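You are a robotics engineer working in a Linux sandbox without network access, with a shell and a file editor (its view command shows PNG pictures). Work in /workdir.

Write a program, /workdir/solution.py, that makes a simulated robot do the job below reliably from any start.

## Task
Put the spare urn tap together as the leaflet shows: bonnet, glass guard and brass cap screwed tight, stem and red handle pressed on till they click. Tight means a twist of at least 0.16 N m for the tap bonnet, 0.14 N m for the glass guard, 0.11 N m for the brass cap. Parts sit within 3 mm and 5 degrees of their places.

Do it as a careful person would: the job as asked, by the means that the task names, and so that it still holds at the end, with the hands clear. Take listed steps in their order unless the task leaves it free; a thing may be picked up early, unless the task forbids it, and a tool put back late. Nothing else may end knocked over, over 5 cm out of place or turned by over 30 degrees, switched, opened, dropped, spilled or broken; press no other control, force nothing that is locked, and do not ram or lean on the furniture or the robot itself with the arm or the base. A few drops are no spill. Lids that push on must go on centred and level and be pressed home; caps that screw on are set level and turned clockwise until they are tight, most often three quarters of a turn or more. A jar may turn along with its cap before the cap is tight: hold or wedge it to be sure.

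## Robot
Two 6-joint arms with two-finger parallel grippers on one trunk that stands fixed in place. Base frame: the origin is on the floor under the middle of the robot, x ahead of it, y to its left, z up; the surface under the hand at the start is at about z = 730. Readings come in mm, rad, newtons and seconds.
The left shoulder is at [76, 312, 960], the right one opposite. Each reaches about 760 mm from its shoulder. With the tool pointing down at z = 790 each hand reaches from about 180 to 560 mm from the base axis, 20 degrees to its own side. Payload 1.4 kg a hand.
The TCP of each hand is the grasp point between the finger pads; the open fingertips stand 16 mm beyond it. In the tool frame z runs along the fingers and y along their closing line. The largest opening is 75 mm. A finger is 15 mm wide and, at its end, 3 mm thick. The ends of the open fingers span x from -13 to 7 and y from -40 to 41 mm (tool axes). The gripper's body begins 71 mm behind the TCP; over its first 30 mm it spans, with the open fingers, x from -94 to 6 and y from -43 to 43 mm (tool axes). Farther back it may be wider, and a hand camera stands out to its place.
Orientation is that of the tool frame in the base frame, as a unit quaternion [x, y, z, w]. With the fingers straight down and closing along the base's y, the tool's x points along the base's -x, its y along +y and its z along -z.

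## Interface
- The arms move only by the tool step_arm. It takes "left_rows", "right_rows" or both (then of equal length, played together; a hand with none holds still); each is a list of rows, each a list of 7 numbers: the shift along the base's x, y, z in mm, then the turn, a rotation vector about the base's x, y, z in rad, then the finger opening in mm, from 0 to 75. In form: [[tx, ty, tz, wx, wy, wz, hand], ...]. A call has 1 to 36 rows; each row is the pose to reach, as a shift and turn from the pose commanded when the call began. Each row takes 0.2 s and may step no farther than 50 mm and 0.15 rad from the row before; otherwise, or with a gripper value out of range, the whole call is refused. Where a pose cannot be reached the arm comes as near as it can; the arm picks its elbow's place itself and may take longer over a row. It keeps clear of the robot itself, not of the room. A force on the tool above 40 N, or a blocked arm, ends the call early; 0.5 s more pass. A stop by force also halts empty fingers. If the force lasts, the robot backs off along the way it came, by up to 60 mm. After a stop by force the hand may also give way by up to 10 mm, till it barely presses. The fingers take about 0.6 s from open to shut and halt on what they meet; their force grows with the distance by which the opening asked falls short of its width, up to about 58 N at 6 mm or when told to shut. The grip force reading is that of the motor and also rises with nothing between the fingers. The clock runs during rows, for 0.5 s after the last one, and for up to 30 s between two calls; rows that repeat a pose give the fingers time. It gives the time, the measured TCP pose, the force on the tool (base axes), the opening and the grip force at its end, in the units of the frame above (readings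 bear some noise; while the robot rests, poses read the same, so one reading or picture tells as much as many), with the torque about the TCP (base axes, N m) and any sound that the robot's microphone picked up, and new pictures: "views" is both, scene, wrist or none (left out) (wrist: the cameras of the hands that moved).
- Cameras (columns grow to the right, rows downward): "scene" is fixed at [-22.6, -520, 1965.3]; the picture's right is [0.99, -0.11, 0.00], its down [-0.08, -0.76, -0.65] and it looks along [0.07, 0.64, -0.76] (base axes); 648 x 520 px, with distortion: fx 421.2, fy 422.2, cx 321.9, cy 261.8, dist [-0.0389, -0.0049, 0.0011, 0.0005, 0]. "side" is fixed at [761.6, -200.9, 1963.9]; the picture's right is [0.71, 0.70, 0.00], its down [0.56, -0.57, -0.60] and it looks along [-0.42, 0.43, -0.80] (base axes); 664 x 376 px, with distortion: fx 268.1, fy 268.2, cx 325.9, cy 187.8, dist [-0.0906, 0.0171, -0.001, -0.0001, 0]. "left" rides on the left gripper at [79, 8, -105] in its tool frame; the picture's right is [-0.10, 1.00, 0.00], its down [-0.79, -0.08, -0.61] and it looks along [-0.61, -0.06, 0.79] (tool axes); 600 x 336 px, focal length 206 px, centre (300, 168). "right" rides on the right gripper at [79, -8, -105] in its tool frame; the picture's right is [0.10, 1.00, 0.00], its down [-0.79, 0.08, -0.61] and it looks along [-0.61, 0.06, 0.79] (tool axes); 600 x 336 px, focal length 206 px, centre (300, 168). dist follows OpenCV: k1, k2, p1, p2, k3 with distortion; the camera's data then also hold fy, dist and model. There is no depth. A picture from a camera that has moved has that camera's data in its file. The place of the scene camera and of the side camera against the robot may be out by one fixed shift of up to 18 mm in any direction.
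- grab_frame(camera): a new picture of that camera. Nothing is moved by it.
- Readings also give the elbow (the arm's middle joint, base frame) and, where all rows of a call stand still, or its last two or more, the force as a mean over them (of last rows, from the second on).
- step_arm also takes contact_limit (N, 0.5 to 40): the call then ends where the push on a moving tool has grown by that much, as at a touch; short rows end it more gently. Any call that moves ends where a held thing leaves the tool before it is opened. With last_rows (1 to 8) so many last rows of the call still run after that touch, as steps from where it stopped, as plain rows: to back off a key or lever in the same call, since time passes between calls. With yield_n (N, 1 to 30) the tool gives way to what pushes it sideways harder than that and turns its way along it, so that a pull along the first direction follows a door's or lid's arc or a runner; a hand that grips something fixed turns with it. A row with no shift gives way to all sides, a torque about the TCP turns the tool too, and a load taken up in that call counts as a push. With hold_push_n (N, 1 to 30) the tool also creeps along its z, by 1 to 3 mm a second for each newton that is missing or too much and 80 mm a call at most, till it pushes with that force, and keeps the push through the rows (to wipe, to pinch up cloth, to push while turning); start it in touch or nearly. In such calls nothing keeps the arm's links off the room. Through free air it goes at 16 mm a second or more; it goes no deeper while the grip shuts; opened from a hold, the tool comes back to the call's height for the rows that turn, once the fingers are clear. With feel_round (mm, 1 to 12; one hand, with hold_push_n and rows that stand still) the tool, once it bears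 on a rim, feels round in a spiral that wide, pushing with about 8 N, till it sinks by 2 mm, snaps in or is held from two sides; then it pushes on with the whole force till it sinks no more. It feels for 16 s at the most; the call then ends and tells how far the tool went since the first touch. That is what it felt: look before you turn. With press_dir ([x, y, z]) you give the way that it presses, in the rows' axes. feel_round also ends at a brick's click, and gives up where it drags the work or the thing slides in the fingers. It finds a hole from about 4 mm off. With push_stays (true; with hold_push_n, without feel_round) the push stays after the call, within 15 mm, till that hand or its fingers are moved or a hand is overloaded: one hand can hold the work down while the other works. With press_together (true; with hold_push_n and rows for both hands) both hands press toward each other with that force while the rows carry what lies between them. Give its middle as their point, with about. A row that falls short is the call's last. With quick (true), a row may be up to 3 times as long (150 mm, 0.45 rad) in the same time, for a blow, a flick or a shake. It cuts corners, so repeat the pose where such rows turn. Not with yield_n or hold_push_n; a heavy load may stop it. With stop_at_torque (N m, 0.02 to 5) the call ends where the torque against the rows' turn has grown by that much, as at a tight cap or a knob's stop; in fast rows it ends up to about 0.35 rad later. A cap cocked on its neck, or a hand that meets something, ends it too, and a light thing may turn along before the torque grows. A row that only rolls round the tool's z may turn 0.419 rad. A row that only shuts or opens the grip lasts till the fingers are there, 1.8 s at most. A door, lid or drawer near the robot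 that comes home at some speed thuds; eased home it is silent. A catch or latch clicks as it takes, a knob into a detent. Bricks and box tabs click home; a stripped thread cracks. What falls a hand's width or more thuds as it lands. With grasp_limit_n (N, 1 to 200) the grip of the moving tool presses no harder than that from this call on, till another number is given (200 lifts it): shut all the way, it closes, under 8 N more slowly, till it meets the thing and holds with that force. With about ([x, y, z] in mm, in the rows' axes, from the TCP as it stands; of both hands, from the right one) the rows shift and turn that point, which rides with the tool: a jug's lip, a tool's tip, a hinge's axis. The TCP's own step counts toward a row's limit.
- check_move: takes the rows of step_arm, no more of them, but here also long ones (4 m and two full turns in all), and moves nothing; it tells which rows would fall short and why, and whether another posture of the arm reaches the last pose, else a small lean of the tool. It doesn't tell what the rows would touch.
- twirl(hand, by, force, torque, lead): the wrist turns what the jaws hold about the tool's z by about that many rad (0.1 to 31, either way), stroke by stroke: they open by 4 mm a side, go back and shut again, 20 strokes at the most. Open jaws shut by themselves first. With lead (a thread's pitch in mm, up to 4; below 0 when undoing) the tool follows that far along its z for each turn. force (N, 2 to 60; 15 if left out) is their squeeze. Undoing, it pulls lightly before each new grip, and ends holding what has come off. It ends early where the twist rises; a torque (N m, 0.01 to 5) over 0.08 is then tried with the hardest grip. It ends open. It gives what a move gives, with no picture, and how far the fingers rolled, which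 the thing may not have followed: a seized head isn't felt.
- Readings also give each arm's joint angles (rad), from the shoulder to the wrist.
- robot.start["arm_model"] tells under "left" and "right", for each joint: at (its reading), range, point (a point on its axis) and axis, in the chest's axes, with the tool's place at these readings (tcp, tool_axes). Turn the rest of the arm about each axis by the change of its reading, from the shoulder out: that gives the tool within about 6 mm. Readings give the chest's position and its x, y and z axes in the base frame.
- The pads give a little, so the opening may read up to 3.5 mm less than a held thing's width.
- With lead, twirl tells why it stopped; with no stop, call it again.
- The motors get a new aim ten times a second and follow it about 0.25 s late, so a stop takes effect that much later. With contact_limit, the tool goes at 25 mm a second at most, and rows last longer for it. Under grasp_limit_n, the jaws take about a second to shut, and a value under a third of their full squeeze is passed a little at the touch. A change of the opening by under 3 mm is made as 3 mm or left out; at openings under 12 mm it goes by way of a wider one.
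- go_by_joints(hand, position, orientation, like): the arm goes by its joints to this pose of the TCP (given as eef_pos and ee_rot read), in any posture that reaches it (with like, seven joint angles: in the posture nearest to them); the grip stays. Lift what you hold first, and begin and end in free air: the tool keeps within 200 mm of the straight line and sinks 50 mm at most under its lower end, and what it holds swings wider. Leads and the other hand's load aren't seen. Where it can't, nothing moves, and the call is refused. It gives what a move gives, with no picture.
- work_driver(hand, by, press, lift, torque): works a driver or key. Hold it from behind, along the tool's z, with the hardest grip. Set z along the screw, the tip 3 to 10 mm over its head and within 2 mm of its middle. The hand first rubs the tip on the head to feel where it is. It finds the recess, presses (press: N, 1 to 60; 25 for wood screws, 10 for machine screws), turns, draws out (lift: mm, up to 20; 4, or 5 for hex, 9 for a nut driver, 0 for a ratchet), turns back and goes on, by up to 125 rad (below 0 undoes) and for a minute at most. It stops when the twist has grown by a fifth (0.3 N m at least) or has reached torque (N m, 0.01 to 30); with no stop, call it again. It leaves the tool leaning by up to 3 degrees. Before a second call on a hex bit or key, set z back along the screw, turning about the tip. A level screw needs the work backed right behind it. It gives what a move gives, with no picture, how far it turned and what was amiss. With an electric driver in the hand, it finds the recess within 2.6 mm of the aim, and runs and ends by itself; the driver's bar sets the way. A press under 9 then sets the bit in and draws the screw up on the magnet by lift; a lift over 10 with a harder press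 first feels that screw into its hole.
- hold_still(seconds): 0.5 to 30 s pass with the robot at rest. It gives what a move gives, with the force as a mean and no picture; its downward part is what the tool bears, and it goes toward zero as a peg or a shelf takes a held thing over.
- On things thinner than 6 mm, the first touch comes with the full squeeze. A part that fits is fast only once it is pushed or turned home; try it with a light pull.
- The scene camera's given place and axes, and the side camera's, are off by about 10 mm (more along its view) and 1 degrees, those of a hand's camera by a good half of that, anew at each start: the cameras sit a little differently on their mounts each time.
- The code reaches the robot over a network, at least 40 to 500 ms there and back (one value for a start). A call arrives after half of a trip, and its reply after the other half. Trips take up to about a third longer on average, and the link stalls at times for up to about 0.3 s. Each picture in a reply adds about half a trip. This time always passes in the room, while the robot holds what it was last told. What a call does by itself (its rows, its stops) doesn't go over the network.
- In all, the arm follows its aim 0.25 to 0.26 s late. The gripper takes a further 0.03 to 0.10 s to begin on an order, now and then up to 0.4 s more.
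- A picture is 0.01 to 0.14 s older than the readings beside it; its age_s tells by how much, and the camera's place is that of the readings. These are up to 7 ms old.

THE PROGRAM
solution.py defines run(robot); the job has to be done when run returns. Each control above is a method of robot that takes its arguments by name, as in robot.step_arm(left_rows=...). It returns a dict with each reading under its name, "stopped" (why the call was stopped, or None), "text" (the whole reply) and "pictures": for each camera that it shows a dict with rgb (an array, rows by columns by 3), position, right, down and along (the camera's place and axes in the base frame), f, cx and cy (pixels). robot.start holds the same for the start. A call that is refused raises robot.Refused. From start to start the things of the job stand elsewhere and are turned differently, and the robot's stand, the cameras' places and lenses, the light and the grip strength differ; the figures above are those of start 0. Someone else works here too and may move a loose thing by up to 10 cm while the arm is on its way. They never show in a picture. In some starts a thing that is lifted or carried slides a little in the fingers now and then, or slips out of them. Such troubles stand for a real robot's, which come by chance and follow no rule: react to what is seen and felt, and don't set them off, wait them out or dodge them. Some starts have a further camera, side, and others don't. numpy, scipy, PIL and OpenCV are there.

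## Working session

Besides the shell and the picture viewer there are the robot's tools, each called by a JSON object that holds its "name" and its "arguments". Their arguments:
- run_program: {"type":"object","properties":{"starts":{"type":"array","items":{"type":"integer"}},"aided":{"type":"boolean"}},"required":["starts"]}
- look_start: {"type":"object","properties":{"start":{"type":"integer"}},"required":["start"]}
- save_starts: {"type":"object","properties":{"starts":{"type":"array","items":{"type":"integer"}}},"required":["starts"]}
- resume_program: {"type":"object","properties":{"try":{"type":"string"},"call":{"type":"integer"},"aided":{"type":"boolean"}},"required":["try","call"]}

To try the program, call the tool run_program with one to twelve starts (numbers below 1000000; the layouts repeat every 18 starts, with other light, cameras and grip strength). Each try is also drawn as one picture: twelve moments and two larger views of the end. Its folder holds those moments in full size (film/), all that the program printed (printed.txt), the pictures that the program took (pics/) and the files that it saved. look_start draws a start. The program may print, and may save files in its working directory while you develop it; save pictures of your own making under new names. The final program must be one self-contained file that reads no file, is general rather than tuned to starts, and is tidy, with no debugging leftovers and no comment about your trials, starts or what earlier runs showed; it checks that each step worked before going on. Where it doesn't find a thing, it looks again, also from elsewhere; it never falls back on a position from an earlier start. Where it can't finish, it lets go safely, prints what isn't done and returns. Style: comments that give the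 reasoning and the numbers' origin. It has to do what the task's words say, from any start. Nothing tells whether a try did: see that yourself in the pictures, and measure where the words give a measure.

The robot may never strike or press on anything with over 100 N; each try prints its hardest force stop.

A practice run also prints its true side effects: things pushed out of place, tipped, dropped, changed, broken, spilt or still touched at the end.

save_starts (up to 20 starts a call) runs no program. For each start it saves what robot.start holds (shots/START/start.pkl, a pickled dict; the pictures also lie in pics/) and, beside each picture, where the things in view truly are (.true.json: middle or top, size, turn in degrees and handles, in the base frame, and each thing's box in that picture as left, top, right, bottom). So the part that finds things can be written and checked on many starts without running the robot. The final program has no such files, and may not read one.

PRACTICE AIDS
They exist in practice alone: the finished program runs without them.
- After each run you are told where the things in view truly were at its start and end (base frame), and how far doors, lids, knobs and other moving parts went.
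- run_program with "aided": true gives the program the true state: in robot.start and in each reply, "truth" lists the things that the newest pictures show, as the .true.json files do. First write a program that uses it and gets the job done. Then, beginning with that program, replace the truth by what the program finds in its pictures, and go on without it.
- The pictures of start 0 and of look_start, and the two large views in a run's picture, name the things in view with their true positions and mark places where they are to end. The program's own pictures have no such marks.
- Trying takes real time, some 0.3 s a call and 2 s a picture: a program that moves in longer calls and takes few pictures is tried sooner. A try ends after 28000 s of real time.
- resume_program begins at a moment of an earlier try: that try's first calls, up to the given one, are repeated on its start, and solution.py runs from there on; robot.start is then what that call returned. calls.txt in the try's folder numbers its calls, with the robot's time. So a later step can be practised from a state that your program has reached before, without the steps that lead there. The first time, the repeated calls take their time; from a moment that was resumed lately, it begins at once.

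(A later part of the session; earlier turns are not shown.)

```bash
cd /workdir && cat src/a_geom.py src/b_shapes.py
```

```text
import os

os.environ.setdefault("OMP_NUM_THREADS", "1")  # the arrays are small; threads only slow them

from copy import copy
from functools import cached_property, lru_cache
from itertools import product, takewhile

import cv2
import numpy as np
from scipy.linalg import block_diag
from scipy.spatial import ConvexHull
from scipy.spatial.transform import Rotation

# ----------------------------------------------------------------------------------------------
# Geometry. Lengths are in mm. A pose is a 4x4 matrix; a twist is a shift and a rotation vector
# in base axes, about the origin of the pose that it moves.
# ----------------------------------------------------------------------------------------------
DEG = np.pi / 180
X, Y, Z = np.eye(3)
norm = np.linalg.norm


def unit(v):
    return v / max(norm(v), 1e-12)


def turn(vector):
    return cv2.Rodrigues(np.asarray(vector, float))[0]


def turn_of(matrix):
    return Rotation.from_matrix(matrix[:3, :3]).as_rotvec()


def angle(a, b):
    return np.arctan2(norm(np.cross(a, b)), np.dot(a, b))


def wrap(a, period=2 * np.pi):
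    return (a + period / 2) % period - period / 2


def heading(v):
    return np.arctan2(v[1], v[0])


def swing(a, b):
    """The shortest rotation that takes direction a to direction b."""
    axis = np.cross(a, b)
    if norm(axis) < 1e-9:
        axis = np.cross(a, X if abs(a[0]) < 0.9 else Y)
    return turn(unit(axis) * angle(a, b))


def pose(place=(0, 0, 0), axes=np.eye(3)):
    T = np.eye(4)
    T[:3, :3], T[:3, 3] = axes, place
    return T


FLIP = pose(axes=turn(np.pi * X))


def inv(T):
    return pose(-T[:3, :3].T @ T[:3, 3], T[:3, :3].T)


def carry(T, points):
    return np.asarray(points, float) @ T[:3, :3].T + T[:3, 3]


def moved(T, twist):
    return pose(T[:3, 3] + twist[:3], turn(twist[3:]) @ T[:3, :3])


def shifted(T, shift):
    return pose(T[:3, 3] + shift, T[:3, :3])


def turned_about(T, point, rotation):
    return pose(point + rotation @ (T[:3, 3] - point), rotation @ T[:3, :3])


def twist_to(A, B):
    """The twist that takes pose A to pose B."""
    return np.r_[B[:3, 3] - A[:3, 3], turn_of(B[:3, :3] @ A[:3, :3].T)]


def lever(offset):
    """Restates a twist about a point that lies at offset from its present one."""
    M = np.eye(6)
    M[:3, 3:] = np.cross(np.eye(3), offset).T
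    return M


def spread(shift, rotation, axes=np.eye(3)):
    """Six twists, as columns: one standard deviation (mm, degrees) along and about the axes."""
    return np.kron(np.eye(2), axes) * np.r_[np.ones(3) * shift, np.ones(3) * rotation * DEG]


def box(xs, ys, zs):
    return np.array([(x, y, z) for x in xs for y in ys for z in zs], float)


def lathe(profile, at=(0, 0), sides=28):
    """Corners of a convex turned solid, from (height, radius) pairs."""
    a = np.arange(sides) * 2 * np.pi / sides
    grow = 2 / (1 + np.cos(np.pi / sides))  # the polygon straddles the circle
    return np.vstack([np.c_[at[0] + r * grow * np.cos(a), at[1] + r * grow * np.sin(a), 0 * a + z]
                      for z, r in profile])


class Shape:
    """A thing's form as a union of convex solids, each given as (material, corners).

    mouths are the rims of holes in its ends, as (z, radius)."""

    def __init__(self, solids, mouths=()):
        self.solids, self.mouths = solids, mouths
        self.materials = sorted({material for material, _ in solids})
        self.corners = np.vstack([corners for _, corners in solids])
        self.radius = norm(self.corners, axis=1).max()
        planes, ends, faces, kinds, owners = [], [], [], [], []
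        for number, (material, corners) in enumerate(solids):
            hull = ConvexHull(corners)
            planes.append(np.unique(hull.equations.round(5), axis=0))
            for k in range(3):
                first, second = hull.equations[:, :3], hull.equations[hull.neighbors[:, k], :3]
                real = (hull.neighbors[:, k] > np.arange(len(first))) & (
                    (first * second).sum(1) < 1 - 1e-7)
                ends.append(corners[np.delete(hull.simplices, k, axis=1)[real]])
                faces.append(np.stack([first[real], second[real]], 1))
                kinds += [self.materials.index(material)] * real.sum()
                owners += [number] * real.sum()
        self.planes = np.vstack(planes).astype(np.float32)
        self.first_plane = np.cumsum([0] + [len(p) for p in planes[:-1]])
        faces = np.vstack(faces)
        sharp = (faces[:, 0] * faces[:, 1]).sum(1) < np.cos(55 * DEG)
        for z, radius in mouths:
            ring = lathe([(z, radius)])
            ends.append(np.stack([ring, np.roll(ring, 1, 0)], 1))
            faces = np.vstack([faces, np.tile(np.sign(z) * Z, (len(ring), 2, 1))])
            sharp = np.r_[sharp, np.ones(len(ring), bool)]
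            kinds += kinds[-1:] * len(ring)
            owners += [owners[-1] + 1] * len(ring)
        self.ends, self.faces, self.sharp = np.vstack(ends), faces, sharp
        self.kinds, self.owners = np.array(kinds), np.array(owners)

    def first_hit(self, eye, points):
        """How far along the way from the eye to each point the shape is met (1: at the point)."""
        gap = -(self.planes[:, :3] @ eye.astype(np.float32) + self.planes[:, 3])
        rate = self.planes[:, :3] @ (points - eye).astype(np.float32).T
        reach = gap[:, None] / np.where(rate == 0, np.float32(1e-9), rate)
        enter = np.maximum.reduceat(np.where(rate < 0, reach, 0), self.first_plane)
        leave = np.minimum.reduceat(np.where(rate < 0, np.inf, reach), self.first_plane)
        return np.where(enter < leave, enter, np.inf).min(0)

    def distance(self, points):
        """A lower bound of each point's distance from the shape; negative inside it."""
        height = self.planes[:, :3] @ points.astype(np.float32).T + self.planes[:, 3:]
        return np.maximum.reduceat(height, self.first_plane).min(0)

    @cached_property
    def hull(self):
        return self.corners[ConvexHull(self.corners).vertices]

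    @cached_property
    def skin(self):
        """Points on the shape's surface, about 4 mm apart."""
        points = []
        for _, corners in self.solids:
            for a, b, c in corners[ConvexHull(corners).simplices]:
                steps = int(max(norm(b - a), norm(c - a), norm(c - b)) / 3) + 2
                u, v = np.mgrid[0:1:steps * 1j, 0:1:steps * 1j].reshape(2, -1, 1)
                points.append((a + u * (b - a) + v * (c - a))[(u + v)[:, 0] < 1.001])
        points = np.vstack(points)
        return points[np.unique((points / 4).round(), axis=0, return_index=True)[1]]
# ----------------------------------------------------------------------------------------------
# The shapes of the gripper and of the things of the job, measured in hand camera pictures
# ----------------------------------------------------------------------------------------------
TABLE = 730.0

# Sections of a finger, tip first: z, front x, back x, and the y beyond half the opening of its
# front inner, front outer and back edge.
FINGER = [(16, 4.4, -5.9, 0.1, 2.7, 0.1), (11, 4.6, -11.4, 0.3, 3.6, 0.0),
          (-11.2, 5.3, -30.6, 0.9, 7.0, 0.8), (-22, 5.6, -40.2, 2.0, 11.1, 1.5),
          (-40, 6.2, -55.6, 4.0, 18.0, 2.4), (-53.6, 6.7, -78, 5.5, 23.0, 3.8),
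          (-62.3, 6.9, -92, 6.0, 23.1, 6.0)]


def finger_solids(opening):
    solids = []
    for side in (1, -1):
        sections = [np.array([(x, side * (opening / 2 + y), z) for x, y in
                              ((front, inner), (front, outer), (back, rear), (back, rear + 1.2))])
                    for z, front, back, inner, outer, rear in FINGER]
        solids += [("finger", np.vstack(pair)) for pair in zip(sections, sections[1:])]
    carriage = box((-10, 6.5), (opening / 2 - 34.5, opening / 2 + 22), (-69.3, -63.6))
    return solids + [("finger", carriage)]


PALM = ("finger", box((-94, 10), (-62, 62), (-101, -69)))


@lru_cache(maxsize=32)
def gripper(opening):
    """What a hand's own camera sees of it."""
    return Shape(finger_solids(opening) + [PALM])


@lru_cache(maxsize=32)
def bulk(opening):
    """All of a hand that could touch something: fingers, body, wrist motors and camera. What is
    far from the fingertips is some 8 mm oversize, as its place is less sure."""
    return Shape(finger_solids(opening) + [
        ("finger", box((-102, 14), (-52, 52), (-108, -58))),
        ("finger", box((-12, 12), (-opening / 2 - 28, opening / 2 + 28), (-100, -58))),
        ("finger", lathe([(-215, 44), (-101, 44)], (-44, 0), sides=8)),
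        ("finger", box((0, 79), (-14, 14), (-125, -95))),
        ("finger", box((57, 101), (-30, 30), (-130, -92)))])


def along_y(corners, height):
    return corners[:, [0, 2, 1]] + height * Z


# The stand's origin is on the table under the middle of its plate; its wall is toward +y.
TAP_NECK = np.array([0, -34.9, 87.3])
GLASS_NECK = np.array([0, 19.2, 91.4])
STAND = Shape([
    ("green", box((-69.8, 69.8), (-60.7, 60.7), (0.8, 14.2))),
    ("green", box((-29.4, 29.4), (45.6, 52.6), (13, 78.6))),
    ("brass", along_y(lathe([(38.2, 13.5), (60, 13.5)], sides=16), 57.3)),
    ("chrome", along_y(lathe([(-35, 8.7), (67.1, 8.7)], sides=16), 57.3)),
    ("chrome", lathe([(49.3, 13.6), (76, 13.6)], TAP_NECK)),
    ("chrome", lathe([(75, 12.7), (87.2, 12.7)], TAP_NECK)),
    ("chrome", lathe([(71, 15.2), (81, 15.2)], GLASS_NECK)),
    ("chrome", lathe([(80, 11.4), (91.3, 11.4)], GLASS_NECK))])
BOARD_TOP = 8.0
BOARD = ("blue", box((-99.8, 99.8), (-79.8, 79.8), (0.2, BOARD_TOP - 0.2)))
TUBE_CUP = np.array([-45, -40, BOARD_TOP])


def peg(x, y, radius, top):
    return "blue", lathe([(BOARD_TOP - 1, radius), (top, radius)], (x, y), sides=12)


BOARDS = [Shape([BOARD, peg(-55, 40, 9, 20), peg(0, -5, 3.7, 14), peg(55, 40, 3.7, 14)]),
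          Shape([BOARD, peg(*TUBE_CUP[:2], 10.5, 28)])]


def rounded(x, y, low, high, r):
    ball = [r * unit(np.array(way)) for way in product((-1, 0, 1), repeat=3) if any(way)]
    return (box((r - x, x - r), (r - y, y - r), (low + r, high - r))[:, None] + ball).reshape(-1, 3)


# Each part's origin is at its middle, and its z points up once it is fitted.
PARTS = {
    "seat": Shape([("white", lathe([(-14.1, 6.2), (-9.7, 10.5), (14.1, 10.5)]))], [(14.1, 4.3)]),
    "stem": Shape([("black", lathe([(-28.1, 3.8), (28.1, 3.8)], sides=16)),
                   ("black", lathe([(-10.9, 7.65), (-7.6, 7.65)]))]),
    "spring": Shape([("chrome", lathe([(-7.9, 6.5), (7.9, 6.5)]))]),
    "bonnet": Shape([("black", lathe([(-19.9, 17.6), (-0.5, 17.6), (4.8, 12.8)])),
                     ("black", lathe([(4, 12.55), (17.7, 11.8), (19.9, 10)]))],
                    [(19.9, 4.5), (-19.9, 13.5)]),
    "handle": Shape([("red", lathe([(-27.9, 7.75), (-11, 7.75)])),
                     ("red", rounded(8.7, 4.8, -11.3, 27.9, 3.5))], [(-27.9, 4.2)]),
    "bush": Shape([("orange", lathe([(-6.8, 9.6), (6.8, 9.8)]))], [(6.8, 7), (-6.8, 3.7)]),
    "tube": Shape([("glass", lathe([(-45, 6.5), (45, 6.5)]))]),
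    "guard": Shape([("chrome", lathe([(-48.3, 15.5), (-34.5, 15.5), (-31, 12.5)])),
                    ("chrome", lathe([(-32, 12.5), (38, 12.5), (48.3, 12)]))]),
    "cap": Shape([("brass", lathe([(-8, 15.7), (5.8, 15.7), (8, 14.7)]))], [(-8, 12.5)])}
```

```bash
cd /workdir && cat src/c_vision.py src/d_kinematics.py
```

```text
# ----------------------------------------------------------------------------------------------
# Pictures, and the fitting of known shapes to the edges in them
# ----------------------------------------------------------------------------------------------
def ramp(value, low, high):
    return np.clip((value - low) / (high - low), 0, 1)


def sample(image, uv):
    uv = uv.astype(np.float32)
    return cv2.remap(image, uv[..., 0], uv[..., 1], cv2.INTER_LINEAR,
                     borderMode=cv2.BORDER_REPLICATE)


class View:
    """One picture of a hand's camera, with the pose that it was taken from."""

    def __init__(self, picture, T):
        self.T, self.f = T, picture["f"]
        self.centre = np.array([picture["cx"], picture["cy"]]) - 0.5
        rgb = np.asarray(picture["rgb"], np.float32)
        self.size = np.array(rgb.shape[1::-1])
        self.image = cv2.GaussianBlur(rgb, (0, 0), 0.6) / self.grey_of(rgb)
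        self.screens = []  # (shape, pose) of what may hide things in this picture
        self.maps = {}

    @staticmethod
    def grey_of(rgb):
        """The colour of the grey table, which shows this camera's cast and brightness."""
        pixels = cv2.blur(rgb, (5, 5))[2::4, 2::4].reshape(-1, 3) + 1
        pixels = pixels[pixels.max(1) < 1.45 * pixels.min(1)]
        light = pixels.sum(1)
        bright = pixels[light >= np.percentile(light, 60)]
        return np.median(bright, 0).astype(np.float32)

    def project(self, points):
        local = (points - self.T[:3, 3]) @ self.T[:3, :3]
        return self.centre + self.f * local[..., :2] / np.maximum(local[..., 2:], 1)

    def ray(self, uv):
        flat = (np.asarray(uv, float) - self.centre) / self.f
        return np.concatenate([flat, np.ones_like(flat[..., :1])], -1) @ self.T[:3, :3].T

    def on_level(self, uv, z):
        ray = self.ray(uv)
        return self.T[:3, 3] + ray * (z - self.T[2, 3]) / np.minimum(ray[..., 2:], -1e-3)

    def within(self, uv, margin):
        return ((uv >= margin) & (uv <= self.size - 1 - margin)).all(-1)

    def overlap(self, shape, T, other, place):
        """Whether two shapes' bounding balls meet as seen from here."""
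        a, b = T[:3, 3] - self.T[:3, 3], place[:3, 3] - self.T[:3, 3]
        sines = np.array([shape.radius / norm(a), other.radius / norm(b)])
        return sines.max() > 0.95 or angle(a, b) < np.arcsin(sines).sum()

    def open_to(self, points, but=None):
        """Whether each point is in the picture and behind none of the screens."""
        eye = self.T[:3, 3]
        clear = self.within(self.project(points), 2) & ((points - eye) @ self.T[:3, 2] > 20)
        for screen, place in self.screens:
            if clear.any() and screen is not but:
                back = inv(place)
                clear[clear] = screen.first_hit(carry(back, eye), carry(back, points[clear])) > 1
        return clear

    @cached_property
    def tones(self):
        """Per pixel: brightness (the lit table is 1), warmth log(r/b) and greenness."""
        r, g, b = cv2.split(cv2.GaussianBlur(self.image, (0, 0), 0.5) + 0.06)
        return (r + g + b) / 3 - 0.06, np.log(r / b), np.log(g * g / (r * b)) / 2

    @cached_property
    def on_board(self):
        """1 where a board lies behind the pixel."""
        mask = np.zeros(self.image.shape[:2], np.uint8)
        for shape, T in self.screens:
            if shape in BOARDS:
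                corners = carry(T, shape.solids[0][1])
                if ((corners - self.T[:3, 3]) @ self.T[:3, 2]).min() > 10:
                    outline = cv2.convexHull((16 * self.project(corners)).astype(np.int32))
                    cv2.fillConvexPoly(mask, outline, 1, shift=4)
        return cv2.erode(mask, None, iterations=2).astype(np.float32)

    @cached_property
    def against_table(self):
        """Per pixel: how much brighter (as a share) and warmer it is than the table around."""
        light, warm, green = self.tones
        table = (light > 0.4) & (abs(warm) < 0.15) & (abs(green) < 0.04) & (self.on_board == 0)
        table = cv2.erode(table.astype(np.float32), None, iterations=2)
        share = cv2.blur(table, (71, 71)) + 0.01
        level = (cv2.blur(table * light, (71, 71)) + 0.01) / share
        return light / level - 1, cv2.GaussianBlur(warm, (0, 0), 1) - cv2.blur(
            table * warm, (71, 71)) / share

    def likeness(self, material):
        """For each pixel, from 0 to 1, how well its colour suits the material."""
        if material not in self.maps:
            self.maps = dict(list(self.maps.items())[-3:])  # each takes a megabyte
            self.maps[material] = self.rate(material, *self.tones).astype(np.float32)
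        return self.maps[material]

    def rate(self, material, light, warm, green):
        """The limits lie between the tones of each material and those of table and boards."""
        neutral = ramp(-abs(warm), -0.6, -0.3)
        if material == "blue":
            return ramp(-warm, 0.3, 0.6)
        if material == "green":
            return (ramp(-light, -1.0, -0.8) * ramp(-abs(warm), -0.4, -0.25)
                    * ramp(green, 0.018, 0.06))
        if material == "finger":
            return ramp(-light, -0.7, -0.25) * neutral
        if material == "black":
            return ramp(-light, -0.6, -0.2) * neutral * ramp(-green, -0.07, -0.02)
        if material == "white":  # a little brighter and creamier than the table
            lift, tint = self.against_table
            return ramp(light, 0.3, 0.5) * ramp(-abs(warm), -0.4, -0.15) * np.maximum(
                self.on_board, ramp(tint + lift / 5, 0.015, 0.06))
        if material == "brass":
            return ramp(warm, 0.15, 0.7) * ramp(green, 0.0, 0.1)
        if material == "red":
            return ramp(warm, 0.1, 0.6) * ramp(-green, 0.02, 0.12)
        if material == "orange":
            return ramp(warm, 0.1, 0.7) * ramp(-green, -0.02, 0.04)
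        if material == "glass":
            return (ramp(light, 0.45, 0.7) * ramp(green, 0.025, 0.07) * ramp(warm, -0.7, -0.4)
                    * ramp(-warm, -0.15, 0))
        # Chrome is less blue than a board, and bluer or more streaky than the table.
        steep = norm(np.dstack([cv2.Sobel(self.image, cv2.CV_32F, 1 - k, k, scale=1 / 8)
                                for k in (0, 1)]), axis=2)
        streaks = cv2.morphologyEx(steep, cv2.MORPH_CLOSE, np.ones((5, 5)))
        streaks = ramp(cv2.erode(streaks, None, iterations=2), 0.015, 0.05)
        return ramp(warm, -0.7, -0.4) * ramp(-warm, -0.4, -0.2) * ramp(-abs(green), -0.1, -0.05) * (
            np.maximum.reduce([self.on_board, streaks, ramp(-self.against_table[1], 0.04, 0.11)]))


class Edges:
    """Points along those edges of a shape at pose T that a view can see."""

    def __init__(self, shape, T, view, most=260, creases=True):
        eye = carry(inv(T), view.T[:3, 3])
        front = np.einsum("ejk,ek->ej", shape.faces, eye - shape.ends[:, 0]) > 0
        rim = front[:, 0] != front[:, 1]
        ahead = (carry(inv(view.T) @ T, shape.ends)[..., 2] > 15).all(1)
        chosen = np.flatnonzero(ahead & (rim | (front[:, 0] & shape.sharp & creases)))
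        ends = view.project(carry(T, shape.ends[chosen]))
        run = ends[:, 1] - ends[:, 0]
        length = norm(run, axis=1) + 1e-9
        total = np.cumsum(length)
        self.step = max(1.5, length.sum() / most)
        marks = np.arange(self.step / 2, length.sum() - 1e-6, self.step)
        k = np.searchsorted(total, marks)
        edge = chosen[k]
        back = ((total[k] - marks) / length[k])[:, None]
        points = shape.ends[edge, 1] * (1 - back) + shape.ends[edge, 0] * back
        out = np.cross(shape.ends[edge, 1] - shape.ends[edge, 0], points - eye)
        out *= (np.sign((out * shape.faces[edge].sum(1)).sum(1) + 1e-9)
                / (norm(out, axis=1) + 1e-9))[:, None]
        hit = shape.first_hit(eye, points + 0.3 * out)
        depth = norm(points - eye, axis=1)
        outer = np.isinf(hit)
        # Where two solids merely abut, their end faces give no edge in the picture.
        buried = shape.distance(points + 0.2 * shape.faces[edge, 0] - 0.1 * shape.faces[edge, 1]
                                ) < 0
        buried |= shape.distance(points + 0.2 * shape.faces[edge, 1] - 0.1 * shape.faces[edge, 0]
                                 ) < 0
        keep = ((1 - hit) * depth < 1.5) & ~buried & (outer | creases)
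        self.outline = (keep & outer).sum() * self.step
        world, out = carry(T, points), out @ T[:3, :3].T
        uv = view.project(world)
        keep &= view.within(uv, 3)
        for screen, place in view.screens:
            if screen is not shape and keep.any() and view.overlap(shape, T, screen, place):
                back = inv(place)
                for side in (-2.5, 2.5):  # pixels: an edge needs a little room on both sides
                    beside = world[keep] + out[keep] * (side * depth[keep, None] / view.f)
                    keep[keep] = screen.first_hit(carry(back, view.T[:3, 3]),
                                                  carry(back, beside)) > 1
        self.points, self.uv, self.outer = world[keep], uv[keep], outer[keep]
        self.kinds, self.owners = shape.kinds[edge[keep]], shape.owners[edge[keep]]
        normal = out[keep] @ view.T[:3, :2]
        self.normals = normal / (norm(normal, axis=1, keepdims=True) + 1e-9)
        self.shape, self.view = shape, view

    def measure(self, reach):
        """Offset (px, outward) and strength (0 to 1) of the best picture edge near each point."""
        view, half = self.view, int(2 * reach) + 5
        offsets = np.arange(-half, half + 1) / 2
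        line = self.uv[:, None] + offsets[:, None] * self.normals[:, None]
        along = self.normals[:, None, ::-1] * [1, -1]
        colour = sum(sample(view.image, line + s * along) for s in (-1, 0, 1)) / 3
        steep = norm(colour[:, 2:] - colour[:, :-2], axis=2)
        like = np.zeros(line.shape[:2])
        least = np.zeros((len(line), 1))
        for kind in np.unique(self.kinds):
            material, these = self.shape.materials[kind], self.kinds == kind
            like[these] = sample(view.likeness(material), line[these])
            least[these] = 0.5 if material in ("chrome", "white", "glass") else 0.04
        inside, outside = like[:, :-8], like[:, 8:]
        before, mid, after = steep[:, 2:-4], steep[:, 3:-3], steep[:, 4:-2]
        suits = np.where(self.outer[:, None], least + (1 - least) * ramp(inside - outside, 0, 0.35),
                         0.6 * np.maximum(inside, outside))
        strength = suits * mid ** 2 / (mid ** 2 + 0.07 ** 2) * ((mid >= before) & (mid > after))
        merit = strength * mid ** 0.3 * np.exp(-0.5 * (offsets[4:-4] / (0.7 * reach)) ** 2)
        at = np.arange(len(line)), merit.argmax(1)
        bend = np.minimum(before[at] - 2 * mid[at] + after[at], -1e-9)
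        return (offsets[4:-4][at[1]] + np.clip((before[at] - after[at]) / bend / 4, -0.3, 0.3),
                strength[at])

    def slopes(self, origin):
        """How each point's offset changes with a twist of the shape about origin."""
        view = self.view
        local = (self.points - view.T[:3, 3]) @ view.T[:3, :3]
        rate = np.c_[self.normals, -(self.normals * local[:, :2]).sum(1) / local[:, 2]]
        rate = (rate * view.f / local[:, 2:]) @ view.T[:3, :3].T
        return np.c_[rate, np.cross(self.points - origin, rate)]


def all_round(normals, shares):
    """The mean of shares along an outline, made low if some direction has none: a stripe on
    something else suits two sides of a part, but not its ends."""
    if not len(normals):
        return 0.0
    slack = 0.04 * len(normals) * np.eye(2)
    return np.sqrt(np.linalg.det(normals.T @ (normals * shares[:, None]) + shares.mean() * slack)
                   / np.linalg.det(normals.T @ normals + slack))


class Fit:
    """The pose of a shape that best explains the edges in some views.

    prior and doubt (columns of twists) say where it is expected. reaches are the distances in
    pixels over which edges are sought, round by round. The results are T; support, the share
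    of the visible outline that lies on picture edges; seen, the visible share of the outline;
    and information, the inverse covariance that the pictures alone give."""

    def __init__(self, shape, views, prior, doubt, start=None, reaches=(5, 3, 2, 1.5, 1.5),
                 most=260):
        self.T = prior if start is None else start
        self.support, self.seen, self.good = 0.0, 0.0, False
        stiffness = np.linalg.inv(doubt @ doubt.T + np.diag([1e-4] * 3 + [1e-8] * 3))
        for reach in reaches:
            H, g, found, visible, whole = np.zeros((6, 6)), np.zeros(6), 0.0, 1e-9, 1e-9
            for view in views:
                edges = Edges(shape, self.T, view, most, creases=reach <= 3)
                whole += edges.outline
                if len(edges.uv) < 6:
                    continue
                offset, strength = edges.measure(reach)
                J = edges.slopes(self.T[:3, 3])
                # Edge errors are about 0.4 px and hang together over some 6 px of outline.
                weight = strength * min(1, edges.step / 6) / 0.4 ** 2
                weight /= (1 + (offset / (0.6 * reach)) ** 2) ** 2
                H += J.T @ (J * weight[:, None])
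                g += J.T @ (weight * offset)
                found += edges.outer.sum() * edges.step * all_round(
                    edges.normals[edges.outer], (strength * np.exp(-0.5 * offset ** 2))[edges.outer])
                visible += edges.outer.sum() * edges.step
            trust = min(1, (2 / reach) ** 2)
            step = np.linalg.solve(trust * H + stiffness,
                                   trust * g + stiffness @ twist_to(self.T, prior))
            self.T = moved(self.T, step)
            self.support, self.seen = found / visible, visible / whole
            self.information, self.pull = H, g - H @ step


def misfits(shape, poses, view):
    """How badly a shaded drawing of the shape at each pose matches the picture (a logarithm).

    Outlines alone hardly tell a part's two ends apart; holes, steps and chamfers do. The colour
    is taken to depend smoothly on the surface's direction, and is fitted for each pose."""
    outlines = [view.project(carry(T, shape.hull)) for T in poses]
    low = np.maximum(np.vstack(outlines).min(0) - 6, 0).astype(int)
    high = np.minimum(np.vstack(outlines).max(0) + 7, view.size).astype(int)
    if (high - low).min() < 16:
        return np.zeros(len(poses))
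    width, height = high - low
    uv = np.mgrid[0:height:0.5, 0:width:0.5][::-1].reshape(2, -1).T + low - 0.25
    eye, rays = view.T[:3, 3], view.ray(uv)
    drawings = []
    for T in poses:
        origin, ways = carry(inv(T), eye), rays @ T[:3, :3]
        depth = shape.first_hit(origin, origin + ways)
        hit = np.isfinite(depth)
        points = origin + depth[hit, None] * ways[hit]
        normal = np.stack([shape.distance(points + 0.3 * way) - shape.distance(points - 0.3 * way)
                           for way in np.eye(3)], 1) / 0.6
        hole = sum((abs(points[:, 2:] - z) < 0.05) * (norm(points[:, :2], axis=1)[:, None] < radius)
                   for z, radius in shape.mouths) + 0 * points[:, :1]
        terms = np.zeros((len(uv), 13), np.float32)
        terms[hit] = np.c_[0 * hole + 1, (1 - hole) * np.c_[
            normal, normal * normal[:, [1, 2, 0]], normal ** 2], hole, hole * points[:, :2] / 5]
        drawings.append(np.dstack([cv2.GaussianBlur(term.reshape(height, 2, width, 2).mean((1, 3)),
                                                    (0, 0), 0.9) for term in terms.T]))
    picture = view.image[low[1]:high[1], low[0]:high[0]]
    zone = np.max([drawing[..., 0] for drawing in drawings], axis=0) > 0.03
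    behind = cv2.inpaint(np.clip(picture * 150, 0, 255).astype(np.uint8), zone.astype(np.uint8), 3,
                         cv2.INPAINT_NS) / 150
    rows, columns = np.nonzero(zone)
    near = norm(poses[0][:3, 3] - eye) - shape.radius / 2
    rays = view.ray(np.c_[columns, rows] + low)
    zone[zone] = view.open_to(eye + rays * near / norm(rays, axis=1)[:, None], shape)
    errors = []
    for T, drawing in zip(poses, drawings):
        terms, weight = drawing[zone], np.ones((zone.sum(), 1))
        colours = picture[zone] - (1 - terms[:, :1]) * behind[zone]
        for _ in range(3):  # highlights count for less
            shades = np.linalg.solve(terms.T @ (weight * terms) + 1e-3 * np.eye(13),
                                     terms.T @ (weight * colours))
            error = np.hypot(norm(terms @ shades - colours, axis=1), 0.03)
            weight = 0.03 / error[:, None]
        errors.append(np.log(error.sum() + 1))
        # A true hole that faces the camera shows a quarter of its rim or more as an edge.
        edges = Edges(shape, T, view)
        rim = edges.owners >= len(shape.solids)
        if rim.sum() > 5:
            offset, strength = edges.measure(1.5)
            shown = (strength * np.exp(-0.5 * (offset / 0.8) ** 2))[rim].mean()
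            errors[-1] += 6 * (T[:3, 2] @ unit(T[:3, 3] - eye)) ** 2 * (0.25 - shown)
    return np.array(errors)
# ----------------------------------------------------------------------------------------------
# Kinematics. The numbers are those of robot.start["arm_model"], with the joints counted about
# +z, +y, +y, +y, +z and +x of the arm stretched out ahead.
# ----------------------------------------------------------------------------------------------
UPPER_ARM, FOREARM = np.array([0, 0, 264.0]), np.array([245.0, 0, 60])
SHOULDER_OUT, WRIST_LINK, WRIST_TO_TCP = 20.0, 74.0, np.array([44, 0, 166.25])
TOOL_AT_REST = np.array([[0, 0, 1.0], [0, 1, 0], [-1, 0, 0]])
JOINT_LOW = np.array([-2.5, -1.53, 0.03, -1.535, -1.535, -2.059])
JOINT_HIGH = np.array([2.5, 2.059, 3.05, 1.535, 1.535, 2.059])
JOINT_STIFFNESS = 1e3 * np.array([330, 330, 330, 13.5, 13.5, 11])  # N mm per rad, from pushing
ECCENTRIC = np.array([0.45, 0.45, 0.45, 0.15, 0.15, 0.15])  # degrees, once per turn of a joint


def facing(azimuth, tilt=0.0, roll=0.0):
    """Tool axes: fingers down, raised by tilt toward azimuth, with the camera under them."""
    return turn(azimuth * Z) @ turn(-tilt * Y) @ np.diag([-1.0, 1, -1]) @ turn(roll * Z)


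class Chain:
    def __init__(self, base):
        self.base = base
        # The readings are truest with the tool pointing down ahead of the shoulder.
        self.usual = self.joint_twists(self.solve(pose(base + [400, 0, -130], facing(0))))[0]
        self.usual[3:] = 0

    def forward(self, q):
        """The tool's pose, and a point on and the direction of each joint's axis."""
        links = (SHOULDER_OUT * X, UPPER_ARM, FOREARM, WRIST_LINK * X, 0 * X, 0 * X)
        R, p, points, axes = np.eye(3), self.base, [], []
        for value, axis, link in zip(q - [0, 0, np.pi / 2, 0, 0, 0], (Z, Y, Y, Y, Z, X), links):
            points.append(p)
            axes.append(R @ axis)
            R = R @ turn(value * axis)
            p = p + R @ link
        R = R @ TOOL_AT_REST
        return pose(p + R @ WRIST_TO_TCP, R), np.array(points), np.array(axes)

    def solve(self, T, strict=True):
        """Joint angles for one tool pose or a stack of them; NaN where it is out of reach."""
        wrist = T[..., :3, 3] - T[..., :3, :3] @ WRIST_TO_TCP - self.base
        swivel = np.arctan2(wrist[..., 1], wrist[..., 0])
        c, s = np.cos(swivel)[..., None], np.sin(swivel)[..., None]
        R = T[..., :3, :3] @ TOOL_AT_REST.T
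        out, side, up = c * R[..., 0, :] + s * R[..., 1, :], c * R[..., 1, :] - s * R[..., 0, :], \
            R[..., 2, :]
        pitch = np.arctan2(-up[..., 0], out[..., 0])
        yaw, roll = np.arcsin(np.clip(side[..., 0], -1, 1)), np.arctan2(-side[..., 2], side[..., 1])
        r = np.hypot(wrist[..., 0], wrist[..., 1]) - SHOULDER_OUT - WRIST_LINK * np.cos(pitch)
        z = wrist[..., 2] + WRIST_LINK * np.sin(pitch)
        a, b = norm(UPPER_ARM), norm(FOREARM)
        cosine = (r * r + z * z - a * a - b * b) / (2 * a * b)
        bend = np.arccos(np.where(abs(cosine) < 1, cosine, np.nan if strict else np.sign(cosine)))
        shoulder = np.arctan2(r, z) - np.arctan2(b * np.sin(bend), a + b * np.cos(bend))
        elbow = bend + np.arctan2(FOREARM[2], FOREARM[0])
        return np.stack([swivel, shoulder, elbow, pitch - shoulder - elbow + np.pi / 2, yaw, roll],
                        -1)

    @staticmethod
    def room(q):
        """The least angle left to a joint's end, or to an elbow too straight to steer by."""
        low = np.maximum(JOINT_LOW, [-9, -9, 0.55, -9, -1.3, -9])
        high = np.minimum(JOINT_HIGH, [9, 9, 2.8, 9, 1.3, 9])
        return np.nan_to_num(np.minimum(q - low, high - q).min(-1), nan=-1.0)

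    def joint_twists(self, q):
        """The tool's twist for one degree at each joint, and the hand's weight on each joint."""
        T, points, axes = self.forward(q)
        weight_at = points[4] + 50 * T[:3, 2]
        load = (np.cross(weight_at - points, -Z) * axes).sum(1) / [1, 400, 400, 100, 100, 100]
        return np.c_[np.cross(axes, T[:3, 3] - points), axes].T * DEG, load

    def pressing(self, T, point, force):
        """The order that makes the tool, at rest at T, press down on a point with this force."""
        q = self.solve(T, strict=False)
        _, points, axes = self.forward(q)
        torques = (np.cross(point - points, -force * Z) * axes).sum(1)
        return self.forward(q + torques / JOINT_STIFFNESS)[0]

    def leverage(self, T, point):
        """The lever (mm) that a vertical push on a point has on the wrist's joints."""
        _, points, axes = self.forward(self.solve(T, strict=False))
        return norm((np.cross(point - points, Z) * axes).sum(1)[3:])

    def error_twists(self, T):
        """The ways in which the true tool may be off its reading T, as columns of twists.

        Each column is one standard deviation (mm, degrees) of what the cameras measure on arms
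        of this kind."""
        q = self.solve(T, strict=False)
        joints, load = self.joint_twists(q)
        return np.c_[
            joints * [0.1, 0.1, 0.1, 1, 1, 1],  # a joint's zero is off
            (joints - self.usual) * [0.05, 0.3, 0.3, 2.4, 0.7, 0.8],  # ditto, but the TCP is true
            (joints * load)[:, 1:5] * [0.8, 0.4, 0.3, 0.9],  # sag under the hand's weight
            (joints * np.tanh(10 * load))[:, 3:5] * [1.1, 0.3],  # play, taken up by that weight
            joints * np.sin(q) * ECCENTRIC, joints * np.cos(q) * ECCENTRIC,
            spread(1.2, 0.3, T[:3, :3]),  # the gripper's seat on the wrist
            lever(T[:3, 3] - self.base) @ spread([0.5, 0.5, 3], 0.7)]  # the arm's, at the table
```

```bash
cd /workdir && cat src/e_world.py src/f_arm.py
```

```text
# ----------------------------------------------------------------------------------------------
# What is known about the bench. The readings of the arms are off by up to 20 mm and 6 degrees,
# so one Kalman filter estimates those errors together with the poses of all things.
# ----------------------------------------------------------------------------------------------
class World:
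    def __init__(self):
        self.mean, self.cov = np.zeros(0), np.zeros((0, 0))
        self.things = []

    def claim(self, count):
        """Room in the state for more unknowns, each with a deviation of 1."""
        first = len(self.mean)
        self.mean = np.r_[self.mean, np.zeros(count)]
        self.cov = block_diag(self.cov, np.eye(count))
        return slice(first, first + count)

    def fade(self, slot, kept, doubt):
        """Keeps only a share of what is known of six unknowns, and adds new doubt to them."""
        self.mean[slot] *= kept
        self.cov[slot] *= kept
        self.cov[:, slot] *= kept
        self.cov[slot, slot] += doubt @ doubt.T

    @staticmethod
    def between(thing, other):
        """How the twist of a thing against another depends on the state."""
        return thing.slopes - lever(thing.T[:3, 3] - other.T[:3, 3]) @ other.slopes

    def doubt(self, thing, other):
        J = self.between(thing, other)
        values, vectors = np.linalg.eigh(J @ self.cov @ J.T)
        return vectors * np.sqrt(np.maximum(values, 0))

    def fit(self, thing, view, start=None):
        """Fits a thing in a view, seeking as widely as its doubt asks for."""
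        doubt = self.doubt(thing, view.camera)
        wander = np.hypot(norm(doubt[:3].T @ view.T[:3, :2], 2),
                          norm(doubt[3:], 2) * thing.shape.radius)
        pixels = 2.5 * wander * view.f / norm(thing.place - view.T[:3, 3])
        reaches = [r for r in (24, 17, 12, 9, 7, 5, 4) if r < pixels] + [3, 2, 1.5, 1.5]
        return Fit(thing.shape, [view], thing.T, doubt, start, reaches)

    def learn(self, thing, camera, fit, own=False):
        """Takes a fit into the state."""
        sight = thing.T[:3, 3] - camera.T[:3, 3]
        far, shape = norm(sight), thing.shape
        # Edges lie some 0.2 px off with light and blur. That tells most on the distance, which
        # comes from the size in the picture (f is 206 px).
        slim = np.ptp(shape.corners[:, 0]) / 2
        across, along = far / 800, far * far / 1000 / slim
        if own:  # what a hand's own camera sees in the hand is off in the same way every time
            along *= 4
        floor = spread([across, across, along], 0.08 + np.array([along / 2, along / 2, across])
                       / shape.radius / DEG, swing(Z, sight))
        damp = np.linalg.inv(np.eye(6) + fit.information @ floor @ floor.T)
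        H = damp @ fit.information
        pull = damp @ (fit.pull + fit.information @ twist_to(thing.T, fit.T))
        J = self.between(thing, camera)
        shared = self.cov @ J.T
        gain = shared @ np.linalg.inv(np.eye(6) + H @ J @ shared)
        self.mean += gain @ pull
        self.cov -= gain @ H @ shared.T
        self.cov = (self.cov + self.cov.T) / 2
        for each in self.things:
            each.local = moved(each.local, self.mean[each.slot])
            self.mean[each.slot] = 0


class Thing:
    """Something with an estimated pose T. It rides on its holder, or else stays in the room."""

    def __init__(self, world, name, shape):
        self.world, self.name, self.shape = world, name, shape
        self.slot = world.claim(6)
        self.holder, self.local, self.known = None, np.eye(4), False
        self.leads = []  # other places where it may be
        world.things.append(self)

    @property
    def T(self):
        return self.local if self.holder is None else self.holder.T @ self.local

    @property
    def place(self):
        return self.T[:3, 3]

    @property
    def own_axes(self):
        """Turns a twist in the holder's axes into one in the base's."""
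        return np.eye(6) if self.holder is None else np.kron(np.eye(2), self.holder.T[:3, :3])

    @property
    def slopes(self):
        J = np.zeros((6, len(self.world.mean)))
        if self.holder is not None:
            J = lever(self.place - self.holder.place) @ self.holder.slopes
        J[:, self.slot] += self.own_axes
        return J

    def put(self, T, doubt, holder=None):
        """Forgets where it was."""
        self.holder, self.known = holder, True
        self.local = T if holder is None else inv(holder.T) @ T
        self.world.fade(self.slot, 0, self.own_axes.T @ doubt)

    def loosen(self, doubt):
        """It may have moved by so much."""
        self.world.fade(self.slot, 1, self.own_axes.T @ doubt)

    def mark(self, other):
        """Stays where another thing is now, and shares its doubt."""
        J, cov = other.slopes, self.world.cov
        self.local, rows = other.T, J @ cov
        cov[self.slot], cov[:, self.slot] = rows, rows.T
        cov[self.slot, self.slot] = rows @ J.T
# ----------------------------------------------------------------------------------------------
# An arm: where its tool truly is, and how to bring it somewhere
# ----------------------------------------------------------------------------------------------
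TOUCH = 3.2  # N upward; the joints' friction makes up to 2.5 N of that reading


class Trouble(Exception):
    """A step did not work."""


def read_pose(reply, side):
    return pose(reply[side + "_eef_pos"], Rotation.from_quat(reply[side + "_ee_rot"]).as_matrix())


def camera_pose(picture):
    axes = np.array([picture["right"], picture["down"], picture["along"]]).T
    return pose(picture["position"], Rotation.from_matrix(axes).as_matrix())


def line(A, B, step=25, swing_step=0.1):
    """Poses along the straight way from A to B, without A."""
    twist = twist_to(A, B)
    count = int(max(norm(twist[:3]) / step, norm(twist[3:]) / swing_step) + 0.999) or 1
    return [moved(A, twist * k / count) for k in range(1, count + 1)]


class Arm:
    UNEVEN = spread(0.8, 0.15)  # what the error model leaves over, from posture to posture

    def __init__(self, bench, side):
        self.bench, self.world, self.side = bench, bench.world, side
        start = bench.robot.start
        self.sign = 1 if side == "left" else -1
        first, second = start["arm_model"][side]["point"][:2]
        self.chain = Chain(np.array(start["chest position"]) + [first[0], first[1], second[2]])
        self.aim = self.reading = read_pose(start, side)
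        self.model = self.world.claim(self.chain.error_twists(self.reading).shape[1])
        self.rest = self.world.claim(6)
        self.world.fade(self.rest, 0, self.UNEVEN)
        self.ordered = 75.0
        self.note(start)
        self.camera = Thing(self.world, "camera", None)
        mount = self.T @ inv(self.reading) @ camera_pose(start["pictures"][side])
        self.camera.put(mount, spread([3.5, 3.5, 8], 0.35, mount[:3, :3]), self)

    def note(self, reply):
        reading = read_pose(reply, self.side)
        twist = twist_to(self.reading, reading)
        kept = np.exp(-norm(twist[:3]) / 80 - norm(twist[3:]) / (25 * DEG))
        self.world.fade(self.rest, kept, np.sqrt(1 - kept ** 2) * self.UNEVEN)
        self.reading, self.errors = reading, self.chain.error_twists(reading)
        self.opening = reply[self.side + "_opening"]
        self.force = np.array(reply[self.side + "_force"])
        self.torque = np.array(reply[self.side + "_torque"])

    @property
    def T(self):
        mean = self.world.mean
        return moved(self.reading, self.errors @ mean[self.model] + mean[self.rest])

    @property
    def place(self):
        return self.T[:3, 3]

    @property
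    def slopes(self):
        J = np.zeros((6, len(self.world.mean)))
        J[:, self.model], J[:, self.rest] = self.errors, np.eye(6)
        return J

    @property
    def shape(self):
        return gripper(round(2 * self.opening) / 2)

    @property
    def load(self):
        """The parts in this hand."""
        return [part for part in self.bench.parts.values() if part.holder is self]

    def reading_at(self, T):
        """What the arm will read when its tool is truly at T."""
        mean, reading = self.world.mean, T
        for _ in range(3):
            error = self.chain.error_twists(reading) @ mean[self.model] + mean[self.rest]
            reading = moved(T, -error)
        return reading

    def room(self, T):
        return self.chain.room(self.chain.solve(self.reading_at(T)))

    def azimuth(self, point):
        return heading(point - self.chain.base)

    def play(self, aims, opening=None, **options):
        """Sends poses, in the terms of the readings, as rows. Returns the last reply."""
        self.ordered = self.ordered if opening is None else float(np.clip(opening, 0, 75))
        # 20 rows of 0.14 rad stay under half a turn, beyond which rotation vectors jump.
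        while True:
            twists = [twist_to(self.aim, aim) for aim in aims[:36]]
            count = next((k for k, t in enumerate(twists) if norm(t[3:]) > 2), len(twists))
            rows = [[*map(float, twist), self.ordered] for twist in twists[:count]]
            reply = self.bench.call("step_arm", **{self.side + "_rows": rows}, **options)
            self.aim, aims = aims[count - 1], aims[count:]
            reply["short"] = self.side + " hand out of reach" in reply["text"] and self.astray()
            if reply["stopped"] or reply["short"] or "hold_push_n" in options:
                self.aim = self.reading  # the robot has taken back the rest of the order
                return reply
            if not aims:
                return reply

    def astray(self):
        """Whether the tool is farther from its order than friction leaves it in free air."""
        lag = twist_to(self.aim, self.reading)
        return norm(lag[:3]) > 6 or norm(lag[3:]) > 2 * DEG

    def grip(self, opening, force=200):
        self.play([self.aim], opening, grasp_limit_n=force)

    def sweep(self, A, B):
        """Poses from A to B with all joints turning evenly, without A."""
        first, last = self.chain.solve(np.array([A, B]), strict=False)
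        for count in range(1, 200):
            way = [self.chain.forward(q)[0] for q in np.linspace(first, last, count + 1)]
            steps = np.array([twist_to(*pair) for pair in zip(way, way[1:])])
            if norm(steps[:, :3], axis=1).max() < 40 and norm(steps[:, 3:], axis=1).max() < 0.12:
                return way[1:-1] + [B]

    def slide(self, T, step=20, opening=None, **options):
        """Goes straight to the true pose T."""
        return self.play(line(self.aim, self.reading_at(T), step), opening, **options)

    def correct(self, T, **options):
        """Adds to the order what the tool lacks to be at the true pose T."""
        return self.play(line(self.aim, moved(self.aim, twist_to(self.T, T)), 5, 0.05), **options)

    def settle(self, T, within=0.5):
        """Takes out the 1 to 2 mm that the joints' friction leaves between order and tool."""
        for _ in range(5):
            error = twist_to(self.T, T)
            if norm(error[:3]) < within and norm(error[3:]) < 0.6 * DEG:
                return
            self.correct(T)

    def glide(self, T, step=3.0, touch=TOUCH):
        """Goes straight to T in short moves, each of which makes up for the one before. Returns
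        whether it got there, rather than touching something below on the way."""
        for point in line(self.T, T, step) + [T] * 2:
            if norm(self.place - T[:3, 3]) < 0.6:
                break
            if self.correct(point)["stopped"]:
                raise Trouble(f"the {self.side} arm was stopped")
            if self.force[2] > touch:
                return False
        return True

    def relax(self):
        """Stops pressing on what is below."""
        for _ in range(8):
            if self.force[2] < 2:
                return
            self.play([shifted(self.aim, 1.5 * Z)])

    def body(self, T):
        """Balls (x, y, z, radius) that cover the hand and the forearm."""
        joints = self.chain.forward(self.chain.solve(T, strict=False))[1]
        hand = [(-4, 0, 0, 30), (-25, 0, -40, 52), (-44, 0, -85, 62), (-44, 0, -150, 45),
                (75, 0, -110, 34), (30, 0, -110, 25)]
        return np.vstack([np.c_[carry(T, np.array(hand)[:, :3]), np.array(hand)[:, 3]],
                          np.c_[np.linspace(joints[2], joints[3], 5), [48] * 5]])

    def apart(self, T, bodies):
        """The least gap between this arm at T and the balls of the other."""
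        mine = self.body(T)
        return (norm(mine[:, None, :3] - bodies[:, :3], axis=2) - mine[:, 3:] - bodies[:, 3]).min()

    def clearance(self, T, opening, things, load=(), floor=TABLE + 30, above=0):
        """The least gap of the hand at T, and of its load, from things and from a floor that is
        high enough to spare parts whose place isn't known."""
        gap = np.inf
        for shape, place in [(bulk(round(opening)), T)] + [(p.shape, T @ p.local) for p in load]:
            corners = carry(place, shape.corners)
            gap = min(gap, corners[:, 2].min() - floor)
            low, high = corners.min(0) - 30, corners.max(0) + 30
            for thing in things:
                points = carry(thing.T, thing.shape.skin)
                points = points[((points > low) & (points < high)).all(1) & (points[:, 2] > above)]
                if len(points):
                    gap = min(gap, shape.distance(carry(inv(place), points)).min())
                    if not above:
                        gap = min(gap, thing.shape.distance(carry(inv(thing.T), corners)).min())
        return gap

    def route(self, T, rise):
        """Poses that lead up, across and down to T, bent where a joint would pass its end."""
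        def allowed(P):
            q = self.chain.solve(P, strict=False)
            return self.chain.forward(np.clip(q, JOINT_LOW + 0.07, JOINT_HIGH - 0.07))[0]

        level = min(self.place[2], T[2, 3]) + rise
        A, B = (shifted(end, max(0, level - end[2, 3]) * Z) for end in (self.T, T))
        way = line(self.T, A, 25) + self.sweep(allowed(A), allowed(B)) + line(B, T, 25)
        return [allowed(P) for P in way[:-1]] + [T]

    def travel(self, T, opening=None):
        """Goes to the true pose T, rising as high on the way as it takes to touch nothing."""
        things, load, other = self.bench.obstacles(), self.load, self.bench.other(self)
        bodies = other.body(other.T)
        width = self.opening if opening is None else max(self.opening, opening)

        def gap(P):
            return min(self.clearance(P, width, things, load), self.apart(P, bodies))

        ends = [(end[:3, 3], gap(end)) for end in (self.T, T)]
        best, way = -10, None
        for rise in (0, 30, 60, 100, 150, 200, 260):
            poses = self.route(T, rise)
            # 15 mm to spare are wanted, but near its ends the way can't have much more than they.
            spare = min(gap(P) - min(15, *(there - 1 + norm(P[:3, 3] - end) / 4
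                                           for end, there in ends)) for P in poses)
            if spare > best:
                best, way = spare, poses
            if spare > 0:
                break
        if way is None:
            raise Trouble(f"the {self.side} arm has no free way")
        aims = [self.aim] + [self.reading_at(P) for P in way]
        reply = self.play(sum((line(*pair, 45, 0.14) for pair in zip(aims, aims[1:])), []), opening)
        if reply["stopped"] or reply["short"] and self.slide(T)["short"]:
            raise Trouble(f"the {self.side} arm was stopped on its way")
        if self.astray():  # after a stop, the order isn't known exactly
            self.aim = self.reading
```

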